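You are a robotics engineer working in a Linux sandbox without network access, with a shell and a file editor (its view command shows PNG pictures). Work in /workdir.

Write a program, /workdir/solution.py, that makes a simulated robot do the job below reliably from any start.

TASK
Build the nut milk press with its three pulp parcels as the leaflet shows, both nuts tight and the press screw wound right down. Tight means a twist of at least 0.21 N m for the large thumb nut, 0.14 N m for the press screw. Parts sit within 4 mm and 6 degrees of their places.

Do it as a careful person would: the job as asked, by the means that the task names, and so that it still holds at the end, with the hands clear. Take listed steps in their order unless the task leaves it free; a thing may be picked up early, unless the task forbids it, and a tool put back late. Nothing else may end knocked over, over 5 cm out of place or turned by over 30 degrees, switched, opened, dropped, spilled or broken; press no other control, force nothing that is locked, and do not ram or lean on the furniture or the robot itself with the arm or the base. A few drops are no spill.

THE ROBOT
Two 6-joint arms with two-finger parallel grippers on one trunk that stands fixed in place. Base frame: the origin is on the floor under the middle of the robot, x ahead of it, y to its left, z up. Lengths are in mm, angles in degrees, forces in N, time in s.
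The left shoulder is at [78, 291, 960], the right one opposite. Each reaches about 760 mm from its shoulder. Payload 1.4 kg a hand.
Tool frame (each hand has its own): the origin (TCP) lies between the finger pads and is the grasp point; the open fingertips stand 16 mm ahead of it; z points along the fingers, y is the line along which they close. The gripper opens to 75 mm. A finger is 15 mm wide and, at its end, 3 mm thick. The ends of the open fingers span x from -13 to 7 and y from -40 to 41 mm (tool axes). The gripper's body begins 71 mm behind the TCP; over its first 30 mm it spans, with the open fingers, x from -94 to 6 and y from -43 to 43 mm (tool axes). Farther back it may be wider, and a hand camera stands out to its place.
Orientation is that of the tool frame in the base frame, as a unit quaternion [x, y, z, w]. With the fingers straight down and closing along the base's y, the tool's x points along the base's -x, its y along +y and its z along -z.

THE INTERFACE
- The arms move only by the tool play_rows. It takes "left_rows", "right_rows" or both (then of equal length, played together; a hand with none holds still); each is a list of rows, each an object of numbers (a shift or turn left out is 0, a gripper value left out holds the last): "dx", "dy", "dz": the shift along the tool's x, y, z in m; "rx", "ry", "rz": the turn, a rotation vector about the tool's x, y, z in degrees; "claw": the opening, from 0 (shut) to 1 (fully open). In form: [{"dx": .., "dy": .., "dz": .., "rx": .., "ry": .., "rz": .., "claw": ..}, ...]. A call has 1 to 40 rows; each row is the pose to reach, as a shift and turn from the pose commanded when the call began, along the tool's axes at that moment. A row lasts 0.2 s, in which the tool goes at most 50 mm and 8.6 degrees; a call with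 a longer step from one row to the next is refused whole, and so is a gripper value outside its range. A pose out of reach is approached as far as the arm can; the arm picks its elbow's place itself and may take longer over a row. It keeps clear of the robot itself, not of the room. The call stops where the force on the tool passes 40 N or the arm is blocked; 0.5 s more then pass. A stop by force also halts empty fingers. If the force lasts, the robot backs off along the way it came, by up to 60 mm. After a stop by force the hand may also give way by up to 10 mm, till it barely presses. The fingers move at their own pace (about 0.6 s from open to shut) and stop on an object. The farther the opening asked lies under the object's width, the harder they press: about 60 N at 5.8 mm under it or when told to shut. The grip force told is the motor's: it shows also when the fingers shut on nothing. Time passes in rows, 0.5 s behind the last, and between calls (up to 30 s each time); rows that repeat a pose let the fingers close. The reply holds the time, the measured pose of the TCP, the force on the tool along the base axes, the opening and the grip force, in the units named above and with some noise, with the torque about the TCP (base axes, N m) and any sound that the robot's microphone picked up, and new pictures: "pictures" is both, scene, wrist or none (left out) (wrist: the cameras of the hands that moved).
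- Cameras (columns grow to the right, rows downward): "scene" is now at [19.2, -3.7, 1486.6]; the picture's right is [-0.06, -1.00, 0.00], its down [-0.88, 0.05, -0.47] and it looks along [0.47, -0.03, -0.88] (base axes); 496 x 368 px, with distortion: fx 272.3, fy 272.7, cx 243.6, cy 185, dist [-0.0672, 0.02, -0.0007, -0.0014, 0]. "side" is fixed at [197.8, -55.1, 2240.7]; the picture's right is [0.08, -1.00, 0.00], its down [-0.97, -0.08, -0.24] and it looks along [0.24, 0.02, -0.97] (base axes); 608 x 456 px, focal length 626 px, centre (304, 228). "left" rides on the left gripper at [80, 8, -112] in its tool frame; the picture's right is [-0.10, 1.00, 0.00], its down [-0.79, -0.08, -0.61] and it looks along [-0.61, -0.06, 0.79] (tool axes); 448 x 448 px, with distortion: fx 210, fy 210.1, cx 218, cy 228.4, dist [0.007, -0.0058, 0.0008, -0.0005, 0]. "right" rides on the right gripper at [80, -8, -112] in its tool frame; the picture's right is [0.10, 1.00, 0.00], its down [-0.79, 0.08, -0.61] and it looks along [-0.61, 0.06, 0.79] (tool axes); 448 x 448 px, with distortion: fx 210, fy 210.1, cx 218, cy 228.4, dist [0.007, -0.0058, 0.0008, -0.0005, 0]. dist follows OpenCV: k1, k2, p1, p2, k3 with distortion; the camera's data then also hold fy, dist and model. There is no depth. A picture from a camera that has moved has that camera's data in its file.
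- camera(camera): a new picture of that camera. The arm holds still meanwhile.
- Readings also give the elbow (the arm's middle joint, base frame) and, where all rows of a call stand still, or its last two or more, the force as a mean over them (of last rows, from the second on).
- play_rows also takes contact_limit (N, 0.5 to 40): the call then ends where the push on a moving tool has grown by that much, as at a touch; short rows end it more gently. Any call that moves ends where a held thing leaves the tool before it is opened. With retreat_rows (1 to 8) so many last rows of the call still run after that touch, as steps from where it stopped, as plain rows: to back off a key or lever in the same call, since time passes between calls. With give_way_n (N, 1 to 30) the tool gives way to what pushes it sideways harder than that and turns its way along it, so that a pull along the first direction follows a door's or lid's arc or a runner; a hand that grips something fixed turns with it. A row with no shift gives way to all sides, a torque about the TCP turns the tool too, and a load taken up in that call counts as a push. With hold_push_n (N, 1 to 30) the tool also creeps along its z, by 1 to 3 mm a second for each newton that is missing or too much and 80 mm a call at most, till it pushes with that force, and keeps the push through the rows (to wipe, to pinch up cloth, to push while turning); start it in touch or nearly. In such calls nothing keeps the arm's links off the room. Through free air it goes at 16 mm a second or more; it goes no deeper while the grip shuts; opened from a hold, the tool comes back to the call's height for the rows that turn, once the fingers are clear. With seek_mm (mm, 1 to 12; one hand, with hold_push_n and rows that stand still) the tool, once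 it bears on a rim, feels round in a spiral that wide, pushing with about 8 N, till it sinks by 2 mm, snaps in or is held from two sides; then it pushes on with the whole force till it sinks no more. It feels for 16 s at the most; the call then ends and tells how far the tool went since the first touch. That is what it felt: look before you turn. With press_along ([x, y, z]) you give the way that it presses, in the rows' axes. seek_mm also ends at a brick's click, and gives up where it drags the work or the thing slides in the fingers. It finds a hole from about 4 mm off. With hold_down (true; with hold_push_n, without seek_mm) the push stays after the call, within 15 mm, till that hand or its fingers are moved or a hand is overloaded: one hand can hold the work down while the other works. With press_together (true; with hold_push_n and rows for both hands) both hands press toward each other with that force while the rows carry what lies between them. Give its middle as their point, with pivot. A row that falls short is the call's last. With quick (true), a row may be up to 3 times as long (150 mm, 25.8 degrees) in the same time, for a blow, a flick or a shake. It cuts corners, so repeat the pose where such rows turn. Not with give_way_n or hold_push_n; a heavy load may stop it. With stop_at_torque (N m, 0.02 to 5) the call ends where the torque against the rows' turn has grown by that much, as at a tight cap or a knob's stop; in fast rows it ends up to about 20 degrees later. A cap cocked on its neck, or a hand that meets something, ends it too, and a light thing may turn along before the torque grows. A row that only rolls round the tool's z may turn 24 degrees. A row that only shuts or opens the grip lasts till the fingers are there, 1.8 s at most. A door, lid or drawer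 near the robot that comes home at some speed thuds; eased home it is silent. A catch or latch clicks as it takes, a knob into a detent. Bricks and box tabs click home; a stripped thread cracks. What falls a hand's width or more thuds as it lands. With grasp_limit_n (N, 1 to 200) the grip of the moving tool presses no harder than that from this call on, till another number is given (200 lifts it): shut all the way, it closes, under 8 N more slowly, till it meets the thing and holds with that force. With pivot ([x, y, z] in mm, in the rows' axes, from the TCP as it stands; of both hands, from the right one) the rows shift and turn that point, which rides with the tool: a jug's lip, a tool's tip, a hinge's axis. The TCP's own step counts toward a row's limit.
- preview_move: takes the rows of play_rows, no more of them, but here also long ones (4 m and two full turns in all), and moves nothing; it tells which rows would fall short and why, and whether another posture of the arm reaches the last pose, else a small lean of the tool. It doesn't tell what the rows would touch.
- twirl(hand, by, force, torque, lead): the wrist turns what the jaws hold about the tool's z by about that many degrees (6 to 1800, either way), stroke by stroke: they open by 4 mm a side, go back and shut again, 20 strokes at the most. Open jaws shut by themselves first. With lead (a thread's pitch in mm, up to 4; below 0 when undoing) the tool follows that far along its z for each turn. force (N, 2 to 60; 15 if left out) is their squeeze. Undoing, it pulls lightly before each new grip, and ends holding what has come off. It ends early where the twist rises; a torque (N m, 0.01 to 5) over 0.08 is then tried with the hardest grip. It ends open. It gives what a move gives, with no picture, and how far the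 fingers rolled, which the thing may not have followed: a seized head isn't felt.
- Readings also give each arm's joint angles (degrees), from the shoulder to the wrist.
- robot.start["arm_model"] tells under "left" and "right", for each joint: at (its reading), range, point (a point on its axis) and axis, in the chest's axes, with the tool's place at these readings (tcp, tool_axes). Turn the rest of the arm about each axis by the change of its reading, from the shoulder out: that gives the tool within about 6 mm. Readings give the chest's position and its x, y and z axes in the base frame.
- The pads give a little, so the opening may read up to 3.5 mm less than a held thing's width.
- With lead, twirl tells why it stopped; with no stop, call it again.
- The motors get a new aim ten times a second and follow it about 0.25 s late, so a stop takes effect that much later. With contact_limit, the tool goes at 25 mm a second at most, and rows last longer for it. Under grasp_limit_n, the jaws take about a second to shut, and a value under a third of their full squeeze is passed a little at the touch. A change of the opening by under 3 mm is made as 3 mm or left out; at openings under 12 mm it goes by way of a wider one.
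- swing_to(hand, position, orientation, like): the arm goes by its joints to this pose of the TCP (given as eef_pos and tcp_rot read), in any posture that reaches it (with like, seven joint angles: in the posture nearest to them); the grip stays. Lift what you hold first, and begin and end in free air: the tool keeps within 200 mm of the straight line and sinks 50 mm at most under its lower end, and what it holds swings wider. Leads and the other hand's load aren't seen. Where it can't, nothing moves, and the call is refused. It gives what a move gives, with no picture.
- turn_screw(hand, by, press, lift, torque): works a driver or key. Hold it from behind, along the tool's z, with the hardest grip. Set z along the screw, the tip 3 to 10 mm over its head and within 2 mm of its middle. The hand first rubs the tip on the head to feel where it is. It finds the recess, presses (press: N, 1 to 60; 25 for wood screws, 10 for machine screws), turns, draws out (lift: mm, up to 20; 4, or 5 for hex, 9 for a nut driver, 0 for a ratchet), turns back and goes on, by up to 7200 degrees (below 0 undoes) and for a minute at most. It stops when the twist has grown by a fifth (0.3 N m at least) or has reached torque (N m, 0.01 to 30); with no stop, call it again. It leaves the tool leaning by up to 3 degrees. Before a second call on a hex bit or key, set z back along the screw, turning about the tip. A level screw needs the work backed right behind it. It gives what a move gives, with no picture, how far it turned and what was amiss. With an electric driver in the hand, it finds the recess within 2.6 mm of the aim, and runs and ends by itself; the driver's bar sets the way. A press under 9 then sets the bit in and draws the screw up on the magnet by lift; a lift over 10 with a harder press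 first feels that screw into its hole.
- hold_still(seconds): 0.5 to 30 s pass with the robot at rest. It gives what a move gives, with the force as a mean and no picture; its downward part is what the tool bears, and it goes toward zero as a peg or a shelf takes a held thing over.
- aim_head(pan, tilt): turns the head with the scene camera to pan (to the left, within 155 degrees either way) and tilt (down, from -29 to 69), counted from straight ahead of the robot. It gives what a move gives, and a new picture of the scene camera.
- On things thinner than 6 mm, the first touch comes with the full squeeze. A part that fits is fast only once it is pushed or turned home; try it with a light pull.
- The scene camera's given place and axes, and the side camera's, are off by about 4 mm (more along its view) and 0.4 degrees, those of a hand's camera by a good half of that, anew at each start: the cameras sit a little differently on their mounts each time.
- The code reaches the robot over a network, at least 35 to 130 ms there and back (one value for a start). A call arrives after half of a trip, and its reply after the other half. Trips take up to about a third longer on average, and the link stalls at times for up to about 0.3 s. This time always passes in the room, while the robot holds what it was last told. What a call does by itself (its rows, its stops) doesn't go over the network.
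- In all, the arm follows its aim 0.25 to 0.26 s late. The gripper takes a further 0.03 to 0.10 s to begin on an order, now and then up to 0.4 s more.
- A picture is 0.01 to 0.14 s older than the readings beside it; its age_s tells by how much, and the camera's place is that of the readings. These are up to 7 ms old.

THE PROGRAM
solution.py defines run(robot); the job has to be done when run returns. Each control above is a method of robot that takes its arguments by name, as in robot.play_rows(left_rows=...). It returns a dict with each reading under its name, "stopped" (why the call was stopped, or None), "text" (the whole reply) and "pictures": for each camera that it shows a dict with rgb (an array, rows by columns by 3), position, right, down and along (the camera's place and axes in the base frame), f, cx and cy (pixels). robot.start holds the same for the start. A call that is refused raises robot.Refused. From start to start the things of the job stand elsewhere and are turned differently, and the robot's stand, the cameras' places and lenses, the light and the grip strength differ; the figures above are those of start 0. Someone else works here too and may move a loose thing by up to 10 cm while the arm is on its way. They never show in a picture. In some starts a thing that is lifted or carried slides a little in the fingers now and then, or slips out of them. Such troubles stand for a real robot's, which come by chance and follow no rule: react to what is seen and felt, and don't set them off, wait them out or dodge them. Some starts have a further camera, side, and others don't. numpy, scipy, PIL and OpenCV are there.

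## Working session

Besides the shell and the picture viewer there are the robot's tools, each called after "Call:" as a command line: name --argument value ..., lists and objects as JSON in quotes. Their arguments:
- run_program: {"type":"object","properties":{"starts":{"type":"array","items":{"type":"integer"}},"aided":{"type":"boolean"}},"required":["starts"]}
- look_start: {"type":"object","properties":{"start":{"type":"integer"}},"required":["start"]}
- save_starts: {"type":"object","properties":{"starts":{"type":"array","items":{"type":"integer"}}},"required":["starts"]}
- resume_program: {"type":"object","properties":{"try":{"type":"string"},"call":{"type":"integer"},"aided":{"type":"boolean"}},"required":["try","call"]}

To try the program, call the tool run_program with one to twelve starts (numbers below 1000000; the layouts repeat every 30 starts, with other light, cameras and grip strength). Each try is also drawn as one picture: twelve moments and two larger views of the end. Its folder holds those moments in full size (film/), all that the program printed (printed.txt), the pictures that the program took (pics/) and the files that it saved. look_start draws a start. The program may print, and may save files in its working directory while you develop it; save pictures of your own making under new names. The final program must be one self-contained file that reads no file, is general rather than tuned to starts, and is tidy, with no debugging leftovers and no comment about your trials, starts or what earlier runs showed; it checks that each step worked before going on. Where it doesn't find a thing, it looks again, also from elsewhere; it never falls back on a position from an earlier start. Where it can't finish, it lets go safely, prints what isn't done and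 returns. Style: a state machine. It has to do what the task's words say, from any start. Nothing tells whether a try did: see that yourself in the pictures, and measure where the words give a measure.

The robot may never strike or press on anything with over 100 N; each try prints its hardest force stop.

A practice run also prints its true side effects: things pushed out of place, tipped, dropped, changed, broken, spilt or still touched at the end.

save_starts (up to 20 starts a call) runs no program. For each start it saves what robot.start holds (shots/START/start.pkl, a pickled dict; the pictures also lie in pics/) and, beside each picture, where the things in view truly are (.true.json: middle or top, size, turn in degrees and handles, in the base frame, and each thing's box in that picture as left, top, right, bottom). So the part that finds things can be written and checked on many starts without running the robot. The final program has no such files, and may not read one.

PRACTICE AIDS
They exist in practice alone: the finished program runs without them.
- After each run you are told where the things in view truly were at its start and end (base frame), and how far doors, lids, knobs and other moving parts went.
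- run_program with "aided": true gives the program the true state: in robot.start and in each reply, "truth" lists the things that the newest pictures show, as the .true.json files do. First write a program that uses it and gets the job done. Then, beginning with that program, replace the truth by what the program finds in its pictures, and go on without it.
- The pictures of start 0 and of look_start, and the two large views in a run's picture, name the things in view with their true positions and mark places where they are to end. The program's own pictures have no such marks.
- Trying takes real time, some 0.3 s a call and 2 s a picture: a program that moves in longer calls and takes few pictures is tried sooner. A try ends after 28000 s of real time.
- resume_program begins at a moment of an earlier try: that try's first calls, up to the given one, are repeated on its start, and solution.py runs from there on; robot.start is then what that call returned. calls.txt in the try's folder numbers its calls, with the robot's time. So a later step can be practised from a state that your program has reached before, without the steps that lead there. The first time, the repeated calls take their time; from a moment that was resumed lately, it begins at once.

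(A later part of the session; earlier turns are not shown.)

```bash
cd /workdir && cat src/j_job.py
```

```text
# ------------------------------------------------------------------ the job

class Step:
    """A step of the leaflet: the part, its seat on the base, and the edges (height, tolerance) it has to pass."""

    def __init__(self, kind, x, y, z, edges, lean=0.0, pitch=0.0, torque=0.0):
        self.kind, self.seat, self.lean, self.pitch, self.torque = kind, flat(x, y, z), lean, pitch, torque
        self.edges = [(height - z, tolerance) for height, tolerance in edges]
        self.rise = self.edges[0][0] + 18
        self.thing = None

    def seats(self, base):
        """The poses in which the part may be let go. Deep between the posts it leans, for the camera to pass them."""
        away = np.sign(base[0, 1])
        edge = flat(0, -away * SHAPES[self.kind].size[1] / 2)
        T = base @ self.seat @ edge @ pose(rot('x', away * self.lean), 0) @ inv(edge)
        return [T] if self.kind == 'pan' else turns(self.kind, T)


OVER_POSTS = [(STUD_Z, 1.2), (SHOULDER_Z, 0.4)]
ON_STUDS = [(STUD_Z, 0.4)]


def leaflet():
    return [Step('cup', 0, RING_Y, 14, [(18, 0.5)]),
            Step('sieve', 0, RING_Y, 38, [(50, 0.5)]),
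            Step('pan', 0, POST_Y, 68, [(75, 0.6)]),
            Step('short rack', 0, POST_Y, 70, [(75, 0.6)], lean=10),
            Step('parcel', 0, POST_Y, 80, [(83, 0.6)], lean=10),
            Step('rack', 0, POST_Y, 96, OVER_POSTS),
            Step('parcel', 0, POST_Y, 104, [(107, 0.6)]),
            Step('rack', 0, POST_Y, 120, OVER_POSTS),
            Step('parcel', 0, POST_Y, 128, [(131, 0.6)]),
            Step('board', 0, POST_Y, 144, OVER_POSTS),
            Step('block', 0, POST_Y, 155, [(160, 0.5)]),
            Step('bar', 0, POST_Y, 178, ON_STUDS),
            Step('collar', -POST_X, POST_Y, 192, ON_STUDS),
            Step('collar', POST_X, POST_Y, 192, ON_STUDS),
            Step('nut', -POST_X, POST_Y, 200, ON_STUDS, pitch=1.25, torque=0.3),
            Step('nut', POST_X, POST_Y, 200, ON_STUDS, pitch=1.25, torque=0.3),
            Step('screw', 0, POST_Y, 171, [(192, 0.4)], pitch=3, torque=0.22)]


class Job(Hands):
    """The state machine: each state is a method that returns the next one."""

    def __init__(self, robot):
        super().__init__(robot)
        self.steps, self.done = leaflet(), 0
        self.troubles, self.moves, self.seat, self.haul = 0, 0, None, None

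    @property
    def step(self):
        return self.steps[self.done]

    def run(self, state):
        while state:
            trace(state)
            try:
                state = state()
            except (Trouble, self.robot.Refused) as trouble:
                note('Trouble:', trouble)
                self.troubles += 1
                state = self.recover if self.troubles < 4 else None

    def wake(self):
        for arm in self.arms:
            arm.jump(inverse(arm.root, arm.station(230, arm.q[0] * arm.side, 1030, 10)))
        return self.survey

    def survey(self):
        self.overview()
        self.scan(self.right, 14)
        self.scan(self.left)
        return self.search

    def loose(self, kind):
        return [thing for thing in self.world.known if thing.kind == kind and not thing.fitted]

    def final_grasps(self, step, base, obstacles):
        """The grasps with which the left arm can set the step's part on the base, as {grasp: (cost, seat)}."""
        grasps = [grasp for grasp in GRASPS[step.kind] if grasp.hold.final and (not step.pitch or abs(grasp.tilt) < 1)]
        return options(self.left, obstacles, grasps, step.seats(base), step.rise, snug=True)

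    def shift(self, thing, wanted, kept=()):
        """Moves a part to a free spot, or at least draws it nearer."""
        move = choose_move(self.world, self.arms, thing, wanted, kept)
        if move:
            cost, arm, grasp, start, end = move
            trace('   shift', thing.kind, arm.name, cost, 'tilt', grasp.tilt, grasp.hold.x, grasp.hold.y, thing.place[:2, 3], yaw_of(thing.place), end[:2, 3], yaw_of(end))
            if not thing.arm:
                self.pick(arm, thing, grasp, start)
            self.put(arm, end)
        return bool(move)

    def set_aside(self, things, sweep, base):
        """Moves one of these things off the outlines of the sweep."""
        empty = Obstacles(self.world, self.world.things, [(self.world.base.shape, base)])
        for thing in sorted(things, key=lambda thing: -np.linalg.norm(thing.T[:3, 3] - self.left.root)):
            steps = [step for step in self.steps if step.kind == thing.kind]
            if steps and thing.kind != 'screw' and self.shift(thing, self.final_grasps(steps[-1], base, empty), sweep):
                return True
        return False

    def draw_nearer(self, thing):
        """Drags a part that no hand can take, or first clears the way for that."""
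        obstacles = Obstacles(self.world, [thing])
        if any(options(arm, obstacles, GRASPS[thing.kind], turns(thing.kind, thing.T), HOVER, most=1) for arm in self.arms):
            return False
        drag = choose_drag(self.world, self.arms, thing)
        if drag:
            arm, hook, shift, poses, blocking = drag
            if not self.set_aside(blocking, [thing.shape.footprint(T) for T in poses], self.world.base.T):
                self.draw_in(thing, arm, hook, shift)
        return bool(drag)

    def place_base(self):
        site, base = Site(self.world, self.left), self.world.base
        steps = self.haul = self.haul or site.plan()
        trace('   base', base.T[:2, 3], yaw_of(base.T), site.reach, np.abs([post_at(base.T, post) - site.root for post in (0, 1)]))
        if not steps:
            return self.fetch
        things = list(site.in_the_way(steps))
        trace('   plan', ''.join(str(post) for post, _ in steps), steps[-1][1][:2, 3], yaw_of(steps[-1][1]), [thing.kind for thing in things])
        margin = Shape().box(0, 244, 200, 0, 1)
        if not (self.set_aside(things, [margin.footprint(T) for _, T in steps], steps[-1][1]) or any(map(self.draw_nearer, things))):
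            tolerated = next(things[:n] for n in range(len(things) + 1) if site.clear_part(steps, things[:n]))
            self.haul = None
            self.pull(site.clear_part(steps, tolerated), tolerated)
        return self.place_base

    def fetch(self):
        """Gets the next part into the left hand."""
        step, arm, base = self.step, self.left, self.world.base
        things = self.loose(step.kind)
        if not things:
            return self.search
        finals = self.final_grasps(step, base.T, Obstacles(self.world))
        if not finals:
            raise Trouble(f'no grasp for setting the {step.kind} in')
        plans = [(cost + finals[grasp][0] - grasp.cost, thing, grasp, start) for thing in things for grasp, (cost, start) in
                 options(arm, Obstacles(self.world, [thing]), finals, turns(step.kind, thing.T), HOVER).items()]
        plan = min(plans, key=lambda plan: plan[0], default=None)
        best = min(cost for cost, _ in finals.values())
        trace('   fetch', step.kind, 'best', best, 'plan', plan and plan[0])
        if not plan or plan[0] > best + 30 + 40 * self.moves:
            self.moves += 1
            things.sort(key=lambda thing: np.linalg.norm(thing.T[:3, 3] - arm.root))
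            if any(self.shift(thing, finals) for thing in things):
                return self.fetch
        if not plan:
            if any(map(self.draw_nearer, things)):
                return self.fetch
            raise Trouble(f'no way to take the {step.kind}')
        _, thing, grasp, start = plan
        trace('   take', 'tilt', grasp.tilt, grasp.hold.x, grasp.hold.y, start[:2, 3], yaw_of(start))
        self.seat = inv(base.T) @ finals[grasp][1]
        self.pick(arm, thing, grasp, start)
        return self.fit

    def fit(self):
        """Sets the held part on the press."""
        step, arm, thing = self.step, self.left, self.left.held

        def seat():
            return self.world.base.T @ self.seat

        self.travel(arm, raised(seat() @ inv(thing.T), step.rise))
        self.inspect(arm)
        if step.pitch:
            return self.wind
        for lip, tolerance in step.edges:
            self.thread(arm, seat, lip, tolerance)
        arm.follow(arm.line(raised(seat() @ inv(thing.T), -6), 0.2))
        trace('   down', untwist(inv(seat()) @ thing.place))
        self.inspect(arm)
        trace('   seen', thing.quality, untwist(inv(seat()) @ thing.place))
        self.release(arm, HOVER, self.world.base.T @ step.seat)
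        trace('   left', thing.quality, untwist(inv(self.world.base.T @ step.seat) @ thing.place))
        thing.fitted, step.thing = True, thing
        self.done, self.moves, self.troubles = self.done + 1, 0, 0
        return self.fetch

    def wind(self):
        return None

    def search(self):
        """Looks for what is missing, with the head and then with the hands' cameras from further places."""
        looks = [lambda: self.overview(), lambda: self.overview(-18), lambda: self.overview(40), lambda: self.scan(self.left, -16),
                 lambda: self.scan(self.right), lambda: self.scan(self.left, 16), lambda: self.scan(self.right, 32)]
        for look in looks:
            if any(self.world.missing(kind) for kind in LOOKS if kind != 'holder'):
                look()
        trace('   missing', [kind for kind in LOOKS if self.world.missing(kind)])
        if self.world.missing('holder') and not self.world.missing('screw'):
            self.world.add('holder', self.world.of_kind('screw')[0].T, 1)
        if self.world.missing('base') or not self.loose(self.step.kind):
            raise Trouble(f'the {"base" if self.world.missing("base") else self.step.kind} is nowhere to be seen')
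        return self.fetch if self.done else self.place_base

    def recover(self):
        """Takes the hands clear and sets down what they still hold."""
        self.haul = None
        for arm in self.arms:
            thing = arm.held
            arm.relax(rows=2)
            if thing and abs(arm.opening - arm.grasp.hold.width + 1) > 5:
                self.world.put(thing, flat(*thing.place[:2, 3], TABLE, yaw_of(thing.place)), LYING)
                thing.lost, arm.held = True, None
            if not arm.held and arm.opening < 30:
                arm.grip(arm.opening + 25)
            self.back_off(arm)
            arm.jump(arm.q)
            if arm.held:
                self.shift(thing, {})
        self.overview()
        return self.search
```

```bash
cd /workdir && cat src/a_geometry.py src/b_kinematics.py src/c_shapes.py
```

```text
from functools import cached_property
from itertools import takewhile

import cv2
import numpy as np

TABLE = 740.0


# ------------------------------------------------------------------ geometry (mm, degrees)

def pose(rotation, position):
    T = np.eye(4)
    T[:3, :3], T[:3, 3] = rotation, position
    return T


def rot(axis, angle):
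    c, s = np.cos(np.radians(angle)), np.sin(np.radians(angle))
    if axis == 'x':
        return np.array([[1, 0, 0], [0, c, -s], [0, s, c]])
    if axis == 'y':
        return np.array([[c, 0, s], [0, 1, 0], [-s, 0, c]])
    return np.array([[c, -s, 0], [s, c, 0], [0, 0, 1]])


def flat(x, y, z=0.0, yaw=0.0):
    return pose(rot('z', yaw), (x, y, z))


def inv(T):
    return pose(T[:3, :3].T, -T[:3, :3].T @ T[:3, 3])


def apply(T, points):
    return points @ T[:3, :3].T + T[:3, 3]


def shifted(T, shift):
    return pose(T[:3, :3], T[:3, 3] + shift)


def raised(T, height):
    return shifted(T, (0, 0, height))


def twist(v):
    """The pose of a shift and a rotation vector."""
    return pose(cv2.Rodrigues(np.radians(v[3:]))[0], v[:3])


def untwist(T):
    R = T[:3, :3]
    axis = np.array([R[2, 1] - R[1, 2], R[0, 2] - R[2, 0], R[1, 0] - R[0, 1]]) / 2
    sine = np.linalg.norm(axis)
    return np.r_[T[:3, 3], axis * np.degrees(np.arctan2(sine, (np.trace(R) - 1) / 2)) / max(sine, 1e-12)]


def between(A, B, share):
    v = untwist(inv(A) @ B)
    return A @ twist(v * share)


def gap(A, B):
    """Distance and angle between two poses."""
    cosine = (np.sum(A[:3, :3] * B[:3, :3]) - 1) / 2
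    return np.linalg.norm(A[:3, 3] - B[:3, 3]), np.degrees(np.arccos(np.clip(cosine, -1, 1)))


def bearing(v):
    return np.degrees(np.arctan2(v[1], v[0]))


def yaw_of(T):
    return bearing(T[:2, 0])


def tilt_of(T):
    return np.degrees(np.arccos(np.clip(T[2, 2], -1, 1)))


def wrap(angle, period=360.0):
    return (angle + period / 2) % period - period / 2


def quaternion(R):
    K = np.array([[R[0, 0] - R[1, 1] - R[2, 2], 0, 0, 0],
                  [R[0, 1] + R[1, 0], R[1, 1] - R[0, 0] - R[2, 2], 0, 0],
                  [R[0, 2] + R[2, 0], R[1, 2] + R[2, 1], R[2, 2] - R[0, 0] - R[1, 1], 0],
                  [R[2, 1] - R[1, 2], R[0, 2] - R[2, 0], R[1, 0] - R[0, 1], np.trace(R)]])
    return np.linalg.eigh(K)[1][:, -1]


DOWN = np.diag([-1.0, 1.0, -1.0])


def tool(position, heading, tilt=0.0, roll=0.0):
    """A tool pose that points down, leaning by tilt toward the heading."""
    return pose(rot('z', heading) @ rot('y', -tilt) @ DOWN @ rot('z', roll), position)


# ------------------------------------------------------------------ arm kinematics

UPPER_ARM, FOREARM, WRIST_LINK = 264.0, np.array([245.0, 0.0, 60.0]), 74.0
SHOULDER = np.array([20.0, 0.0, 0.0])
WRIST_TO_TCP = np.array([44.0, 0.0, 166.3])
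JOINT_LOW = np.array([-135.0, -85, 24, -86, -86, -116])
JOINT_HIGH = np.array([135.0, 115, 172, 86, 86, 116])
STIFFNESS = np.radians([80.0, 80, 80, 10, 10, 10])            # N m per degree
FRICTION = np.array([0.35, 1.6, 1.0, 1.25, 1.15, 0.8])        # how far each joint trails its aim
SAG = np.array([0.0, -0.25, -0.3, 0.0, 0.0, 0.0])
PLAY = np.array([0.11, 0, 0, 0, 0.05, 0])                     # half the slack between a motor and its link
STILL = np.array([0.03, 0.03, 0.03, 0.05, 0.06, 0.12])        # steps too small to bother a joint with


def chain(root, q):
    """The tool pose, and a point on and the direction of each joint's axis."""
    R = rot('z', q[0])
    points, axes = [root, root + R @ SHOULDER], [R[:, 2]] + 3 * [R[:, 1]]
    R = R @ rot('y', q[1])
    points.append(points[-1] + UPPER_ARM * R[:, 2])
    R = R @ rot('y', q[2] - 90)
    points.append(points[-1] + R @ FOREARM)
    R = R @ rot('y', q[3] - 90)
    points += 2 * [points[-1] - WRIST_LINK * R[:, 2]]
    axes.append(R[:, 0])
    R = R @ rot('x', q[4]) @ DOWN @ rot('z', q[5])
    axes.append(R[:, 2])
    return pose(R, points[-1] + R @ WRIST_TO_TCP), np.array(points), np.array(axes)


def forward(root, q):
    return chain(root, q)[0]


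def jacobian(root, q):
    """Tool shift (m) and turn (rad) for one radian of each joint."""
    T, points, axes = chain(root, q)
    return np.vstack([np.cross(axes, T[:3, 3] - points).T / 1000, axes.T])


def inverse(root, T):
    """Joint angles of the elbow-up posture; None beyond the arm's length."""
    wrist = T[:3, 3] - T[:3, :3] @ WRIST_TO_TCP - root
    swing = bearing(wrist)
    R = rot('z', -swing) @ T[:3, :3]
    side = np.degrees(np.arcsin(np.clip(R[1, 2], -1, 1)))
    pitch = np.degrees(np.arctan2(-R[0, 2], -R[2, 2]))
    roll = bearing(((rot('y', pitch) @ rot('x', side) @ DOWN).T @ R)[:, 0])
    out = np.hypot(wrist[0], wrist[1]) - SHOULDER[0] + WRIST_LINK * np.sin(np.radians(pitch))
    up = wrist[2] + WRIST_LINK * np.cos(np.radians(pitch))
    lower = np.linalg.norm(FOREARM)
    cosine = (out ** 2 + up ** 2 - UPPER_ARM ** 2 - lower ** 2) / (2 * UPPER_ARM * lower)
    if abs(cosine) > 1:
        return None
    bend = np.arccos(cosine)
    lift = np.degrees(np.arctan2(out, up) - np.arctan2(lower * np.sin(bend), UPPER_ARM + lower * cosine))
    elbow = np.degrees(bend + np.arctan2(FOREARM[2], FOREARM[0]))
    return np.array([swing, lift, elbow, pitch + 180 - lift - elbow, side, roll])


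def within_limits(q, margin=0.0):
    return q is not None and (q >= JOINT_LOW + margin).all() and (q <= JOINT_HIGH - margin).all()


# ------------------------------------------------------------------ shapes of the parts and of the hand

class Shape:
    """Boxes and upright tubes, with points along their edges. The origin is under the middle."""
    SPACING = 3.0

    def __init__(self, period=180.0, skin=0.25):
        self.period = period                      # the turn after which it looks the same; 0 if round
        self.skin = skin                          # how far its solids may stand out of its true surface
        self.boxes, self.tubes = [], []
        self.points, self.tangents = np.zeros((0, 3)), np.zeros((0, 3))
        self.walls = np.zeros(0)                  # for points at a wall's foot, the height of that wall
        self.curves = np.zeros((0, 4, 3))         # points in rounded parts: middle, axis, two radii that span the arc

    def add(self, points, tangents, wall):
        self.points, self.tangents = np.vstack([self.points, points]), np.vstack([self.tangents, tangents])
        self.walls = np.r_[self.walls, np.full(len(points), wall)]
        return self

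    def line(self, a, b, wall=0, spacing=SPACING):
        a, b = np.array(a, float), np.array(b, float)
        length = np.linalg.norm(b - a)
        n = max(2, int(length / spacing))
        return self.add(a + np.outer((np.arange(n) + 0.5) / n, b - a), np.tile((b - a) / length, (n, 1)), wall)

    def path(self, corners, z, wall=0):
        for a, b in zip(corners, corners[1:]):
            self.line((*a, z), (*b, z), wall)
        return self

    def loop(self, xy, z, wall=0):
        ahead = np.roll(xy, -1, axis=0) - np.roll(xy, 1, axis=0)
        return self.add(np.c_[xy, np.full(len(xy), z)], np.pad(ahead / np.linalg.norm(ahead, axis=1)[:, None], ((0, 0), (0, 1))), wall)

    def circle(self, x, y, z, radius, wall=0):
        a = np.linspace(0, 2 * np.pi, max(16, int(2 * np.pi * radius / self.SPACING)), endpoint=False)
        return self.loop((x, y) + radius * np.c_[np.cos(a), np.sin(a)], z, wall)

    def solid(self, *bounds):
        self.boxes.append(np.array(bounds, float).reshape(3, 2))
        return self

    def box(self, y, length, width, low, high, foot=True):
        corners = [(i * length / 2, y + j * width / 2) for i, j in ((-1, -1), (1, -1), (1, 1), (-1, 1))]
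        for z in (high, low)[:1 + foot]:
            self.path(corners + corners[:1], z, high - z)
        if high - low > 30:
            for corner in corners:
                self.line((*corner, low), (*corner, high))
        return self.solid(-length / 2, length / 2, y - width / 2, y + width / 2, low, high)

    def rounded(self, a, b, first, second):
        """Part of a cylinder round the line from a to b, between two radii at right angles."""
        line = Shape().line(a, b)
        self.curves = np.vstack([self.curves, [(p, t, first, second) for p, t in zip(line.points, line.tangents)]])
        return self

    def cushion(self, length, width, height, radius):
        """A box with rounded edges."""
        half, middle = np.diag([length, width, height]) / 2 - radius * np.eye(3), np.array([0, 0, height / 2])
        for axis, first, second in ((0, 1, 2), (1, 2, 0), (2, 0, 1)):
            for i, j in ((-1, -1), (-1, 1), (1, -1), (1, 1)):
                corner = middle + i * half[first] + j * half[second]
                self.rounded(corner - half[axis], corner + half[axis], i * radius * np.eye(3)[first], j * radius * np.eye(3)[second])
        return self.solid(-length / 2, length / 2, -width / 2, width / 2, 0, height)

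    def tube(self, x, y, inner, outer, low, high, foot=True, top=True):
        for radius, z, drawn in ((outer, high, top), (inner, high, top and inner), (outer, low, foot)):
            if drawn:
                self.circle(x, y, z, radius, high - z)
        for i, j in ((-1, -1), (-1, 1), (1, -1), (1, 1)) if high - low > 5 else ():
            self.rounded((x, y, low), (x, y, high), (i * outer, 0, 0), (0, j * outer, 0))
        self.tubes.append((x, y, inner, outer, low, high))
        return self

    def edges(self, eye):
        """Edge points, their directions and walls, with the outlines of the rounded parts as seen from eye."""
        middle, axis, first, second = self.curves.transpose(1, 0, 2)
        square = (first ** 2).sum(1)
        a, b = (((eye - middle) * radius).sum(1) / square for radius in (first, second))
        outlines, directions = [], []
        for side in (-1, 1):
            angle = np.arctan2(b, a) + side * np.arccos(np.minimum(1 / np.hypot(a, b), 1))
            on_arc = angle % (2 * np.pi) < np.pi / 2
            outlines.append((middle + np.cos(angle)[:, None] * first + np.sin(angle)[:, None] * second)[on_arc])
            directions.append(axis[on_arc])
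        points = np.vstack([self.points] + outlines)
        return points, np.vstack([self.tangents] + directions), np.pad(self.walls, (0, len(points) - len(self.walls)))

    def hides(self, eye, points):
        skin, rays = self.skin, points - eye
        rays[np.abs(rays) < 1e-9] = 1e-9
        hidden = np.zeros(len(points), bool)
        for box in self.boxes:
            a, b = (box[:, 0] + skin - eye) / rays, (box[:, 1] - skin - eye) / rays
            hidden |= np.maximum(np.minimum(a, b).max(1), 0) < np.minimum(np.maximum(a, b).min(1), 1)
        for x, y, inner, outer, low, high in self.tubes:
            a, b = (low + skin - eye[2]) / rays[:, 2], (high - skin - eye[2]) / rays[:, 2]
            first, last = np.maximum(np.minimum(a, b), 0), np.minimum(np.maximum(a, b), 1)
            off, run = eye[:2] - (x, y), rays[:, :2]
            nearest = np.clip(-(run @ off) / (run ** 2).sum(1), first, last)
            r = [np.linalg.norm(off + t[:, None] * run, axis=1) for t in (nearest, first, last)]
            hidden |= (first < last) & (r[0] < outer - skin) & (np.maximum(r[1], r[2]) > inner + skin * (inner > 0))
        return hidden

    def pieces(self, T):
        """The corners of its boxes and tubes, when it stands at T."""
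        rim = np.array([(np.cos(a), np.sin(a), 0) for a in np.arange(16) * np.pi / 8])
        tubes = [np.vstack([rim * outer + (x, y, z) for z in (low, high)]) for x, y, _, outer, low, high in self.tubes]
        return [apply(T, corners) for corners in [box_corners(box) for box in self.boxes] + tubes]

    def footprint(self, T):
        return cv2.convexHull(np.float32(np.vstack(self.pieces(T))[:, :2]))[:, 0]

    @cached_property
    def outline(self):
        """Points round its footprint, as complex numbers."""
        corners = self.footprint(np.eye(4)) @ (1, 1j)
        return np.concatenate([np.linspace(a, b, int(abs(b - a) / 20) + 1, endpoint=False) for a, b in zip(corners, np.roll(corners, 1))])

    @cached_property
    def corners(self):
        return np.vstack(self.pieces(np.eye(4)))

    @cached_property
    def surface(self):
        """Points spread over its edges."""
        return np.vstack([self.points[::2], self.curves[:, 0] + self.curves[:, 2] + self.curves[:, 3]])

    @cached_property
    def size(self):
        return np.ptp(self.corners, axis=0)


POST_X, POST_Y, RING_Y = 97.0, 28.0, -61.8
SHOULDER_Z, STUD_Z = 178.0, 212.0


def make_shapes():
    base = Shape(360).box(0, 240, 195, 0, 13.6).box(POST_Y, 158, 112, 13.6, 67.5)
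    base.tube(0, RING_Y, 28.2, 31.2, 13.6, 19.4, foot=False).circle(0, RING_Y, 13.6, 28.2, wall=6)
    rack, short = Shape().box(0, 226, 56, 0, 8), Shape().box(0, 128, 56, 0, 10)
    board = Shape().box(0, 226, 56, 0, 11).tube(0, 0, 20.5, 23.3, 11, 16, foot=False)
    bar = Shape().box(0, 232, 34, 0, 14).circle(0, 0, 14, 10.6).circle(0, 0, 14, 6.4)
    for x in (-POST_X, POST_X):
        base.tube(x, POST_Y, 0, 7.3, 13.6, SHOULDER_Z, foot=False).tube(x, POST_Y, 0, 3.7, SHOULDER_Z, STUD_Z - 0.5, foot=False)
        rack.circle(x, 0, 8, 8.4)
        board.circle(x, 0, 11, 8.4)
        bar.circle(x, 0, 14, 4.6)
    for y in (-17.1, -5.7, 5.7, 17.1):
        rack.line((-78, y, 8), (78, y, 8), spacing=9)
        short.line((-64, y, 10), (64, y, 10), spacing=9)
    pan = Shape(360).solid(-70, 70, -48, 48, 0, 2).solid(-70, 70, 46, 48, 0, 17).solid(-10, 10, -84, -48, 0, 2)
    for side in (-1, 1):
        for inset in (0, 2):
            x, y = side * (70 - inset), 48 - inset
            pan.path([(side * 10, -y), (x, -y), (x, y), (0, y)], 17)
            pan.line((side * (10 - inset), -48, 10.5), (side * (10 - inset), -84, 10.5))
        pan.path([(0, -84), (side * 10, -84), (side * 10, -48), (side * 70, -48), (side * 70, 48), (0, 48)], 0, 9)
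        pan.solid(*sorted((side * 68, side * 70)), -48, 48, 0, 17).solid(*sorted((side * 10, side * 70)), -48, -46, 0, 17)
        pan.solid(*sorted((side * 8, side * 10)), -84, -48, 0, 10.5)
    screw = Shape(60, skin=2.7).tube(0, 0, 0, 4.8, 0, 40, top=False)
    screw.tubes.append((0, 0, 0, 24, 37.5, 55))
    for z in (53, 40):
        screw.loop([(22.7 + 1.3 * np.cos(6 * a)) * np.array([np.cos(a), np.sin(a)]) for a in np.arange(48) * np.pi / 24], z, 53 - z)
    return {
        'base': base, 'pan': pan, 'rack': rack, 'short rack': short, 'board': board, 'bar': bar, 'screw': screw,
        'parcel': Shape(skin=2).cushion(99.4, 51.4, 16, 4.2),
        'block': Shape(0).tube(0, 0, 0, 18, 0, 16),
        'cup': Shape(0).tube(0, 0, 25.3, 27.6, 0, 36, foot=False).circle(0, 0, 2, 22.9),
        'sieve': Shape(0).tube(0, 0, 25.4, 28.6, 12, 24).tube(0, 0, 22, 24.6, 0, 12, foot=False, top=False).circle(0, 0, 1.5, 16.3),
        'collar': Shape(0).tube(0, 0, 4.2, 11, 0, 8, foot=False),
        'nut': Shape(0).tube(0, 0, 4.2, 14.5, 5.8, 15).tube(0, 0, 0, 7, 0, 5.8, foot=False, top=False),
        'holder': Shape(0).tube(0, 0, 6.5, 19, 0, 24),
    }


SHAPES = make_shapes()

# Cross-sections of a finger, from its tip back: z, least x, greatest x, thickness.
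FINGER = np.array([[16, -5.8, 5.7, 2.8], [-3, -21.5, 5, 6.6], [-11, -26, 5.3, 8.2], [-25, -35.1, 6, 12.8],
                   [-41, -60, 7, 20], [-52, -94, 7, 27], [-68, -94, 7, 28]])
# Least and greatest x, y and z of the rails and of the motor behind them.
PALM = np.array([[[-94, 8], [-47, 47], [-102, -67]], [[-75, -14], [-31, 31], [-200, -102]]], float)


def finger_pieces(opening):
    """The corners of the convex pieces that make up both fingers."""
    return [np.array([(x, side * (opening / 2 + y), z) for z, x0, x1, thick in FINGER[i:i + 2] for x in (x0, x1) for y in (0, thick)])
            for side in (-1, 1) for i in range(len(FINGER) - 1)]


def finger_outline(opening):
    """The edges that the hand's own camera sees of the open fingers."""
    shape, seen = Shape(), FINGER - (2, 0, 0, 0)
    for side in (-1, 1):
        inner = [(x0, side * opening / 2, z) for z, x0, _, _ in seen[:4]]
        outer = [(x1, side * (opening / 2 + thick), z) for z, _, x1, thick in seen[:5]]
        corners = inner[::-1] + [(seen[0, 2], side * opening / 2, seen[0, 0])] + outer
        for a, b in zip(corners, corners[1:]):
            shape.line(a, b)
    return shape


def box_corners(box):
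    return np.array([(x, y, z) for x in box[0] for y in box[1] for z in box[2]])


def camera_mount(side):
    return pose(rot('z', 90 + 5.62 * side) @ rot('x', -37.67), (79.6, 8.0 * side, -112.0))
```

```bash
cd /workdir && cat src/f_arm.py src/g_plan.py
```

```text
# ------------------------------------------------------------------ moving an arm

class Trouble(Exception):
    """A step didn't work; it may be tried again."""


class Arm:
    """Drives one arm by its joints, making up for their friction and for the errors of their readings."""
    # Errors: the arm's foot, the joints' zeros, their give under load, the tool, and what is left at the present pose.
    PRIOR = np.array([9, 9, 3, 0.5, 0.6, 0.7, 1, 1, 1, 2.8, 2.8, 2.8, 0.01, 0.1, 0.12, 0.3, 0.3, 0.3,
                      1.2, 1.2, 2, 0.4, 0.4, 0.4, 0.8, 0.8, 0.8, 0.25, 0.25, 0.25])
    PULSE_GAIN = np.array([1.0, 1.2, 1.3, 0.7, 0.7, 0.6])

    def __init__(self, robot, world, name):
        self.robot, self.world, self.name = robot, world, name
        self.side = 1 if name == 'left' else -1
        self.root = np.array([60.0, 300.0 * self.side, 960.0])
        self.mount, self.calibrated = camera_mount(self.side), False
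        self.errors, self.slots = np.zeros(len(self.PRIOR)), world.allot(self.PRIOR)
        self.errors[15:17] = 0.67
        self.both = [self]
        self.friction, self.sag = FRICTION.copy(), SAG.copy()
        self.threshold = np.tile(1.5 * FRICTION, (2, 1))
        self.held, self.grasp, self.q = None, None, np.zeros(6)
        self.read(robot.start)
        self.aim, self.last_seen_from = self.q.copy(), self.q.copy()

    def station(self, reach, heading, height, tilt=0.0, roll=0.0):
        """A tool pose given from the arm's foot; heading and roll count outward."""
        heading *= self.side
        return tool(np.r_[self.root[:2] + reach * rot('z', heading)[:2, 0], height], heading, tilt, roll * self.side)

    def read(self, reply):
        r = reply[self.name + '_joint angles']
        q = np.array([-self.side * r[0], r[1], r[3], r[4], self.side * (r[5] - 90), -self.side * r[6]])
        J = np.radians(jacobian(self.root, q)[:3] * 1000)
        miss = reply[self.name + '_eef_pos'] - forward(self.root, q)[:3, 3]
        q += J.T @ np.linalg.solve(J @ J.T + 4 * np.eye(3), miss)
        self.q = np.clip(self.q, q - PLAY, q + PLAY)
        self.opening = reply[self.name + '_opening']
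        self.reply = reply

    # -- the true pose

    def true_pose(self, q, errors=None):
        e = self.errors if errors is None else errors
        T, points, axes = chain(self.root, q)
        centres = np.array([(points[1] + points[2]) / 2, (points[2] + points[3]) / 2, points[4], apply(T, np.array([-44, 0, -90.0]))])
        weights = np.array([0.0137, 0.0098, 0.0069, 0.0069]) * (np.arange(6)[:, None] < (2, 3, 5, 6))
        levers = weights @ centres - weights.sum(1)[:, None] * points
        load = levers[:, 0] * axes[:, 1] - levers[:, 1] * axes[:, 0]
        bent = forward(np.zeros(3), q + e[6:12] + e[12:18] * load)
        return shifted(twist(e[:6]) @ bent @ twist(e[18:24] + e[24:]), self.root)

    def camera_derivatives(self, q):
        back = inv(self.true_pose(q) @ self.mount)
        return np.array([untwist(back @ self.true_pose(q, self.errors + 0.01 * unit) @ self.mount) * 100
                         for unit in np.eye(len(self.errors))]).T

    def age_errors(self, q):
        """What the error model left over at the last picture holds the less, the farther the arm has gone since."""
        keep = 0.9 * np.exp(-np.linalg.norm(q - self.last_seen_from) / 40)
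        self.last_seen_from = q
        local, cov = slice(self.slots.stop - 6, self.slots.stop), self.world.cov
        self.errors[-6:] *= keep
        cov[local] *= keep
        cov[:, local] *= keep
        cov[local, local] += np.diag(self.PRIOR[-6:] ** 2 * (1 - keep ** 2))

    def doubt(self):
        """Allows for a tool that is farther off than the error model can explain."""
        local = slice(self.slots.stop - 6, self.slots.stop)
        self.world.cov[local, local] += np.diag(self.PRIOR[-6:] ** 2 * 12)

    @property
    def pose(self):
        return self.true_pose(self.q)

    def solve(self, T, margin=0.0, rounds=2):
        """The readings at which the tool truly is at T; None if it can't get there."""
        q = inverse(self.root, T)
        for share in (0.02, 0.05):
            if q is None:
                q = inverse(self.root, shifted(T, share * (self.root - T[:3, 3])))
        if not within_limits(q, -8):
            return None
        for _ in range(rounds):
            q = inverse(self.root, T @ inv(self.true_pose(q)) @ forward(self.root, q))
            if q is None:
                return None
        return q if within_limits(q, margin) else None

    def reachable(self, T):
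        """The pose T, drawn in a little if it lies just beyond the arm's reach."""
        inward = -rot('z', bearing(T[:3, 3] - self.root))[:, 0]
        return next((U for U in (shifted(T, inward * far) for far in range(0, 21, 4)) if self.solve(U) is not None), T)

    # -- rows

    def rows(self, aims, claw=None):
        back = inv(forward(self.root, self.aim))
        rows = []
        for aim in aims:
            step = untwist(back @ forward(self.root, aim)) * (0.001, 0.001, 0.001, 1, 1, 1)
            rows.append(dict(zip(('dx', 'dy', 'dz', 'rx', 'ry', 'rz'), step.tolist())))
            if claw is not None:
                rows[-1]['claw'] = float(np.clip(claw / 75, 0, 1))
        return rows

    def send(self, aims, claw=None, **options):
        """Gives the motors these aims, one for each row."""
        steps, last = [], self.aim
        for aim in np.clip(aims, JOINT_LOW - (1.5, 1.5, 8, 1.5, 1.5, 1.5), JOINT_HIGH + 1.5):
            distance, angle = gap(forward(self.root, last), forward(self.root, aim))
            n = int(max(distance / 46, angle / 8)) + 1
            steps += [last + (aim - last) * (i + 1) / n for i in range(n)]
            last = aim
        for i in range(0, len(steps), 40):
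            part = steps[i:i + 40]
            self.read(self.robot.play_rows(**{self.name + '_rows': self.rows(part, claw)}, **options))
            self.aim = part[-1]
            if self.reply['stopped'] or any('out of reach' in key for key in self.reply):
                self.aim = self.q.copy()
                raise Trouble(f'the {self.name} arm was stopped: {self.reply["stopped"]}')

    def jump(self, q):
        """Goes to q in free air by an absolute command, after which the motors' aim is known."""
        T = forward(self.root, q)
        self.read(self.robot.swing_to(hand=self.name, position=T[:3, 3].tolist(), orientation=quaternion(T[:3, :3]).tolist()))
        self.aim = q.copy()

    def push(self, force, q=None):
        """How much further the aims must lie for the tool to exert this force (N, room axes)."""
        return jacobian(self.root, self.q if q is None else q)[:3].T @ force / STIFFNESS

    def balance(self, q):
        """The aims that hold the arm and its load at q without leaning on the friction."""
        return q + self.sag + (self.push((0, 0, PARTS[self.held.kind].weight), q) if self.held else 0)

    def lead(self, goals):
        """Aims that make the joints pass through the goals in spite of their friction, and each joint's last way."""
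        at, aim, way, aims = self.q, self.aim, np.zeros(6), []
        for goal in goals:
            moves = np.abs(goal - at) > STILL + PLAY
            way = np.where(moves, np.sign(goal - at), way)
            aim = np.where(moves, self.balance(goal) + way * self.friction, aim)
            at = np.where(moves, goal, at)
            aims.append(aim)
        return aims, way

    def follow(self, goals, claw=None, free=False, **options):
        """Passes through the goals. Where it ends in free air, what it misses by refines friction and sag."""
        aims, way = self.lead(goals)
        travelled = np.abs(goals[-1] - goals[max(0, len(goals) - 6)]) > 1
        self.send(aims + aims[-1:], claw, **options)
        if free:
            miss = np.clip(goals[-1] - self.q, -0.8, 0.8) * travelled
            self.sag += 0.12 * miss
            self.friction = np.clip(self.friction + 0.12 * miss * way, 0.5 * FRICTION, 1.7 * FRICTION)

    def relax(self, claw=None, rows=1, **options):
        """Puts every aim in the middle of its joint's friction, so that nothing creeps or presses."""
        self.send([self.balance(self.q)] * rows, claw, **options)

    def grip(self, opening, **options):
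        """Moves the fingers alone and waits for them."""
        self.send([self.aim], opening, **options)
        for _ in range(4):
            before = self.opening
            self.send([self.aim])
            if abs(self.opening - before) < 0.5:
                break

    def pulse(self, change):
        """Moves joints by less than they slip when pulled steadily."""
        before, middle, way = self.q, self.balance(self.q), (change > 0).astype(int)
        moves = np.abs(change) > STILL
        size = moves * np.sign(change) * (self.threshold[way, range(6)] + np.abs(change) / self.PULSE_GAIN)
        self.send([middle + size, middle + moves * change])
        missing = np.clip((change - (self.q - before)) * np.sign(change), -0.5, 0.3) / self.PULSE_GAIN
        self.threshold[way, range(6)] += 0.6 * moves * missing
        self.threshold = np.clip(self.threshold, FRICTION, 2.5 * FRICTION)

    def trim(self, T, tolerance):
        """Works the tool into the pose T by pulses."""
        goal, misses = self.solve(T), []
        for _ in range(4):
            misses.append(gap(self.pose, T)[0])
            if goal is None or gap(self.pose, T)[0] < tolerance:
                break
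            self.pulse(goal - self.q)
        trace('     trim', np.array(misses), gap(self.pose, T)[0])

    def pace(self, corners, speed=1.0):
        """Rows along straight stretches of joint space, easing out at the end."""
        dense = [corners[0]]
        for a, b in zip(corners, corners[1:]):
            n = int(np.abs(b - a).max() / 4) + 1
            dense += [a + (b - a) * (i + 1) / n for i in range(n)]
        poses = [forward(self.root, q) for q in dense]
        times = np.cumsum([0] + [max(np.max(np.divide(gap(A, B), (40, 7))), 1e-6) / speed for A, B in zip(poses, poses[1:])])
        n = int(times[-1]) + 2
        share = np.r_[0.4, np.ones(n - 2), 0.5, 0.15]
        moments = np.cumsum(share) / share.sum() * times[-1]
        return list(np.array([np.interp(moments, times, column) for column in np.array(dense).T]).T)

    def line(self, T, speed=0.4):
        """Rows along the straight line from the tool's pose to T."""
        start = self.pose
        n = int(np.max(np.divide(gap(start, T), (10, 3)))) + 1
        corners = [self.solve(between(start, T, (i + 1) / n)) for i in range(n)]
        if any(q is None for q in corners):
            raise Trouble(f'the {self.name} arm does not reach along a line')
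        return self.pace([self.q] + corners, speed)

    # -- looking

    def view(self):
        """A new picture of the hand's camera."""
        view = View(self.robot.camera(camera=self.name)['pictures'][self.name])
        view.q, view.opening = self.q, self.opening
        return view

    def take_in(self, view):
        pieces = [piece - (0, 0, 1) for piece in finger_pieces(view.opening)] + [box_corners(box) + (0, 0, 4) for box in PALM]
        view.blank([apply(inv(self.mount), piece) for piece in pieces], 2)
        self.world.observe(view, self, view.q)
        return view

    def look(self):
        return self.take_in(self.view())

    def find_mount(self, views):
        """Finds the camera's place on the hand from the open fingers, which are the same in all these views."""
        view = views[0]
        shared = view.smooth
        view.smooth = np.median([each.smooth for each in views], axis=0).astype(np.float32)
        prior, shift = np.diag([2.0, 2.0, 4, 0.15, 0.15, 0.15]) ** 2, np.zeros(6)
        for spread in (None, 2, 1.5, 1.2, 1, 0.8, 0.8):
            view.T = camera_mount(self.side) @ twist(shift)
            edges = Edges(view, finger_outline(view.opening), np.eye(4), masked=False)
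            uv, moves, _ = edges.linearise(inv(view.T))
            if spread is None:
                shift = best_shift(view, uv, edges.normals, moves, prior)
            else:
                offsets, trust = edges.match(uv, spread)
                shift = np.linalg.solve(np.linalg.inv(prior) + moves.T @ (moves * trust[:, None]),
                                        moves.T @ (trust * (offsets + moves @ shift)))
        self.mount, self.calibrated, view.smooth = camera_mount(self.side) @ twist(shift), True, shared


# ------------------------------------------------------------------ keeping clear, and choosing grasps

class Hold:
    """A way to pinch a part: at (x, y), the jaws moving across the given directions, the tips down to low."""

    def __init__(self, x, y, directions, width, low, high, cost=0.0, final=True):
        self.x, self.y, self.directions, self.width, self.low, self.high = x, y, directions, width, low, high
        self.cost, self.final = cost, final        # final: good enough for setting it on the press


class Part:
    def __init__(self, weight, squeeze, holds):
        self.weight, self.squeeze, self.holds = weight, squeeze, holds


def along(places, width, low, high):
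    return [Hold(x, 0, [0], width, low, high, abs(x) / 2, abs(x) <= 40) for x in sorted({*places, *np.negative(places)})]


def around(width, low, high):
    return [Hold(0, 0, [0], width, low, high)]


PARTS = {
    'cup': Part(0.4, 20, around(55, 20, 36)),
    'sieve': Part(0.4, 20, around(57, 13, 24)),
    'pan': Part(1.5, 200, [Hold(0, -62, [90, 270], 20, 1, 11)]
                + [Hold(x, y, [90, 270], 2, 4, 17, 30, False) for x in (-69, 69) for y in (-30, 0, 30)]
                + [Hold(x, y, [0, 180], 2, 4, 17, 30, False) for x in (-40, 40) for y in (-47, 47)]),
    'short rack': Part(0.4, 200, along([0, 15, 22, 30, 50], 56, 2, 10)),
    'parcel': Part(0.6, 5, along([0, 10, 18, 25], 52, 2.5, 16)),
    'rack': Part(0.5, 200, along([0, 10, 20, 35, 60, 85], 56, 0.5, 8)),
    'board': Part(1.0, 200, along([0, 10, 20, 35, 60, 85], 56, 1, 11) + [Hold(0, 0, range(45, 136, 15), 45, 10.5, 16, 45, False)]),
    'block': Part(0.2, 30, around(36, 7, 16)),
    'bar': Part(1.5, 200, along([0, 20, 40, 70], 34, 2, 14)),
    'collar': Part(0.2, 30, around(22, 1, 8)),
    'nut': Part(0.5, 30, around(30, 5.5, 15)),
    'screw': Part(0.5, 30, around(43, 39, 53)),
}
TILTS = (0, 8, -8, 15, -15, 22, -22, 30, -30, 38, 45, 50, 55)


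class Grasp:
    """The tool's pose in a part's frame, leaning about the line along which the jaws close."""

    def __init__(self, hold, direction, tilt):
        self.hold, self.tilt = hold, tilt
        self.opening = min(72, hold.width + 22)
        self.cost = hold.cost + abs(tilt) / 3 + (tilt / 10) ** 2
        R = tool((0, 0, 0), direction, tilt)[:3, :3]
        pad = R @ (-1.5, 0, 16 - (hold.high - hold.low) / 2)
        lowest = min((R @ (x, 0, 16))[2] for x in FINGER[0, 1:3])
        self.T = pose(R, (hold.x - pad[0], hold.y - pad[1], hold.low - lowest))


GRASPS = {kind: sorted((Grasp(hold, direction, tilt) for hold in part.holds for direction in hold.directions for tilt in TILTS),
                       key=lambda grasp: grasp.cost) for kind, part in PARTS.items()}


def turns(kind, T):
    """The poses that look the same as T."""
    return [T @ flat(0, 0, 0, yaw) for yaw in np.arange(0, 360, SHAPES[kind].period or 15)]


def grid_in(box, step):
    axes = [np.linspace(low, high, int((high - low) / step) + 2) for low, high in box]
    points = np.array(np.meshgrid(*axes)).reshape(3, -1).T
    return points[((points == box[:, 0]) | (points == box[:, 1])).any(1)]


def finger_points():
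    points = []
    for z in np.r_[16:-20:-3, -20:-68:-6]:
        x0, x1, thick = (np.interp(-z, -FINGER[:, 0], column) for column in FINGER[:, 1:].T)
        points += [(x, y, z) for x in np.linspace(x0, x1, int((x1 - x0) / 7) + 2) for y in np.linspace(0, thick, int(thick / 12) + 2)]
    return np.array(points)


# Room to keep beside and under the fingers, the hand and the axis of the arm.
TIGHT = (2, -1), (4, 3), (36, 34)
EASY = (2, -1), (12, 8), (36, 34)
NARROW = (4, 6), (4, 5), (36, 34)
ROOMY = (12, 14), (14, 14), (46, 46)


class Obstacles:
    """Height maps of the scene, widened by several margins."""
    CELL, CORNER, CELLS = 2.0, np.array([-300.0, -1000.0]), (700, 1050)
    FINGER = finger_points()
    CAMERA = grid_in(np.array([[-12, 12], [-12, 12], [-22, 2]], float), 11)
    PALM = np.vstack([grid_in(PALM[0], 10), grid_in(np.array([[-10, 70], [-8, 8], [-130, -118]], float), 10)])

    def __init__(self, world, without=(), extra=()):
        self.wall = world.wall
        self.prisms = [(box_corners([(-300, 135), (-450, 450), (0,)])[:, :2], 895.0),
                       (box_corners([(-300, 1100), (self.wall, 1100), (0,)])[:, :2], 2000.0)]
        self.prisms += [(outline, TABLE + 330) for outline in world.leaflet]
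        for shape, T in [(thing.shape, thing.T) for thing in world.known if not thing.arm and thing not in without] + list(extra):
            self.prisms += [(corners[:, :2], corners[:, 2].max()) for corners in shape.pieces(T)]
        self.prisms.sort(key=lambda prism: prism[1])
        self.maps = {}

    def heights(self, points, margin):
        if margin not in self.maps:
            heights = self.maps[margin] = np.full(self.CELLS, TABLE, np.float32)
            for outline, top in self.prisms:
                hull = cv2.convexHull(np.round((outline - self.CORNER)[:, ::-1] / self.CELL * 16).astype(np.int32))
                cv2.fillConvexPoly(heights, hull, float(top), shift=4)
                cv2.polylines(heights, [hull], True, float(top), max(1, int(2 * margin / self.CELL)), shift=4)
        i = np.clip(np.round((points[:, :2] - self.CORNER) / self.CELL), 0, np.subtract(self.CELLS, 1)).astype(int)
        return self.maps[margin][i[:, 0], i[:, 1]]

    def above(self, points, margin, clearance):
        return (points[:, 2] >= self.heights(points, margin) + clearance).all()

    def allow(self, arm, q, opening, margins=TIGHT, load=None, T=None):
        """Whether fingers, hand, forearm and load are clear at q."""
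        T = arm.true_pose(q) if T is None else T
        half = self.FINGER + (0, opening / 2, 0)
        if not self.above(apply(T, np.vstack([half, half * (1, -1, 1)])), *margins[0]):
            return False
        if not self.above(apply(T, np.vstack([self.PALM, apply(arm.mount, self.CAMERA)])), *margins[1]):
            return False
        if load and not self.above(apply(T @ load.T, load.shape.surface), *margins[0]):
            return False
        _, points, axes = chain(arm.root, q)
        balls = [points[2] + (points[3] - points[2]) * share for share in np.linspace(0, 1, 8)]
        balls += [points[4], points[4] - 58 * axes[4], apply(T, np.array([-44, 0, -128.0]))]
        return points[3:, 1].max() < self.wall - 95 and self.above(np.array(balls), *margins[2])


def strain(q):
    """A cost that grows near the joints' limits."""
    room = np.minimum(q - JOINT_LOW, JOINT_HIGH - q)
    return np.sum(np.maximum(0, (5, 5, 20, 8, 12, 16) - room) ** 2) / 20 + abs(q[5]) / 30 + abs(q[4]) / 10


def best_pose(arm, obstacles, grasp, places, rise, snug=False):
    """The cost and the best of these poses of a part at which the arm can hold it so and lift it straight up."""
    found = []
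    for T in places:
        q = inverse(arm.root, T @ grasp.T)
        if within_limits(q, -3):
            found.append((strain(q), T))
    opening, best = grasp.hold.width + 10 if snug else grasp.opening, None
    for _, T in sorted(found, key=lambda each: each[0]):
        q, high = (arm.solve(raised(T @ grasp.T, height), 1.5, rounds=1) for height in (0, rise))
        if q is not None and high is not None:
            cost = max(strain(q), strain(high) / 2)
            if obstacles.allow(arm, q, opening, EASY, T=T @ grasp.T):
                return cost, T
            if not best and obstacles.allow(arm, q, opening, T=T @ grasp.T):
                best = cost + 25, T
    return best


def route(arm, obstacles, goal, opening):
    """Corners in joint space that lead to the goal: up from both ends, swung and drawn in as far as needed, and across."""
    tucked = inverse(arm.root, tool(arm.root + (290, 0, 85), 0, 12))

    def passable(a, b):
        n = int(np.max(np.abs(b - a) / (2, 2, 3, 5, 6, 8))) + 1
        return all(obstacles.allow(arm, a + (b - a) * i / n, opening, margins, arm.held) for i in range(n + 1))

    def exits(q):
        climb, found = [q], []
        while len(climb) < 13 and (top := arm.solve(raised(arm.true_pose(q), 20 * len(climb)), rounds=1)) is not None:
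            climb.append(top)
        for n in sorted({*range(0, len(climb), 2), len(climb) - 1}):
            for swing in swings:
                path = climb[:n + 1] + [climb[n] + (swing, 0, 0, 0, 0, 0)]
                inner = last = climb[n]
                for share in (0, 0.3, 0.6, 1):
                    last, inner = inner, path[-1] + share * (tucked - path[-1]) * (0, 1, 1, 1, 1, 0)
                    if not passable(last, inner):
                        break
                    found.append((20 * n + 300 * share + 10 * abs(swing), path + [inner]))
        return found

    for margins, swings in ((ROOMY, [0]), (ROOMY, [-12, 0, 12]), (NARROW, [-12, 0, 12])):
        if passable(arm.q, goal):
            return [arm.q, goal]
        outs, backs = exits(arm.q), exits(goal)
        for _, out, back in sorted(((a + b, out, back) for a, out in outs for b, back in backs), key=lambda pair: pair[0]):
            if passable(out[-1], back[-1]):
                return out + back[::-1]
    raise Trouble(f'no way for the {arm.name} arm')


def options(arm, obstacles, grasps, places, rise, snug=False, most=None):
    """The cheapest of these grasps with which the arm holds a part at one of the places, as {grasp: (cost, place)}."""
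    found = {}
    if min(np.linalg.norm(T[:2, 3] - arm.root[:2]) for T in places) < 790:
        for grasp in grasps:
            best = best_pose(arm, obstacles, grasp, places, rise, snug)
            if best:
                found[grasp] = (grasp.cost + best[0], best[1])
                if len(found) == most:
                    break
    return dict(sorted(found.items(), key=lambda item: item[1][0]))


def covered(outlines):
    """The cells of the chart that lie within these convex outlines."""
    mask = np.zeros(Chart.CELLS, np.uint8)
    for outline in outlines:
        cv2.fillConvexPoly(mask, np.int32((outline - Chart.CORNER)[:, ::-1] / Chart.CELL * 16), 1, shift=4)
    return mask > 0


def distances(free):
    return cv2.distanceTransform(np.uint8(free), cv2.DIST_L2, 5) * Chart.CELL


class Floor:
    """How far each spot of the table is from the nearest thing, kept outline or edge."""

    def __init__(self, world, without=(), kept=()):
        outlines = [thing.shape.footprint(thing.T) for thing in world.things if not thing.arm and thing not in without]
        self.room = distances(np.pad(world.table & ~covered(outlines + list(kept)), 1))[1:-1, 1:-1]

    def spots(self, kind):
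        """Free places for a part, and the least and the mean room round each."""
        shape = SHAPES[kind]
        xy = np.mgrid[200:760:14, -420:860:14].reshape(2, -1).T
        xy = xy[self.room[Chart.cell(xy)] > shape.size[:2].min() / 2 + 14]
        places = np.array([flat(x, y, TABLE, yaw) for x, y in xy for yaw in range(0, int(shape.period) or 1, 15)]).reshape(-1, 4, 4)
        outline = shape.outline
        points = np.einsum('nij,kj->nki', places[:, :2, :2], np.c_[outline.real, outline.imag]) + places[:, None, :2, 3]
        room = self.room[Chart.cell(points.reshape(-1, 2))].reshape(len(places), len(outline))
        free = room.min(1) > 17
        return places[free], room[free].min(1), room[free].mean(1)
```

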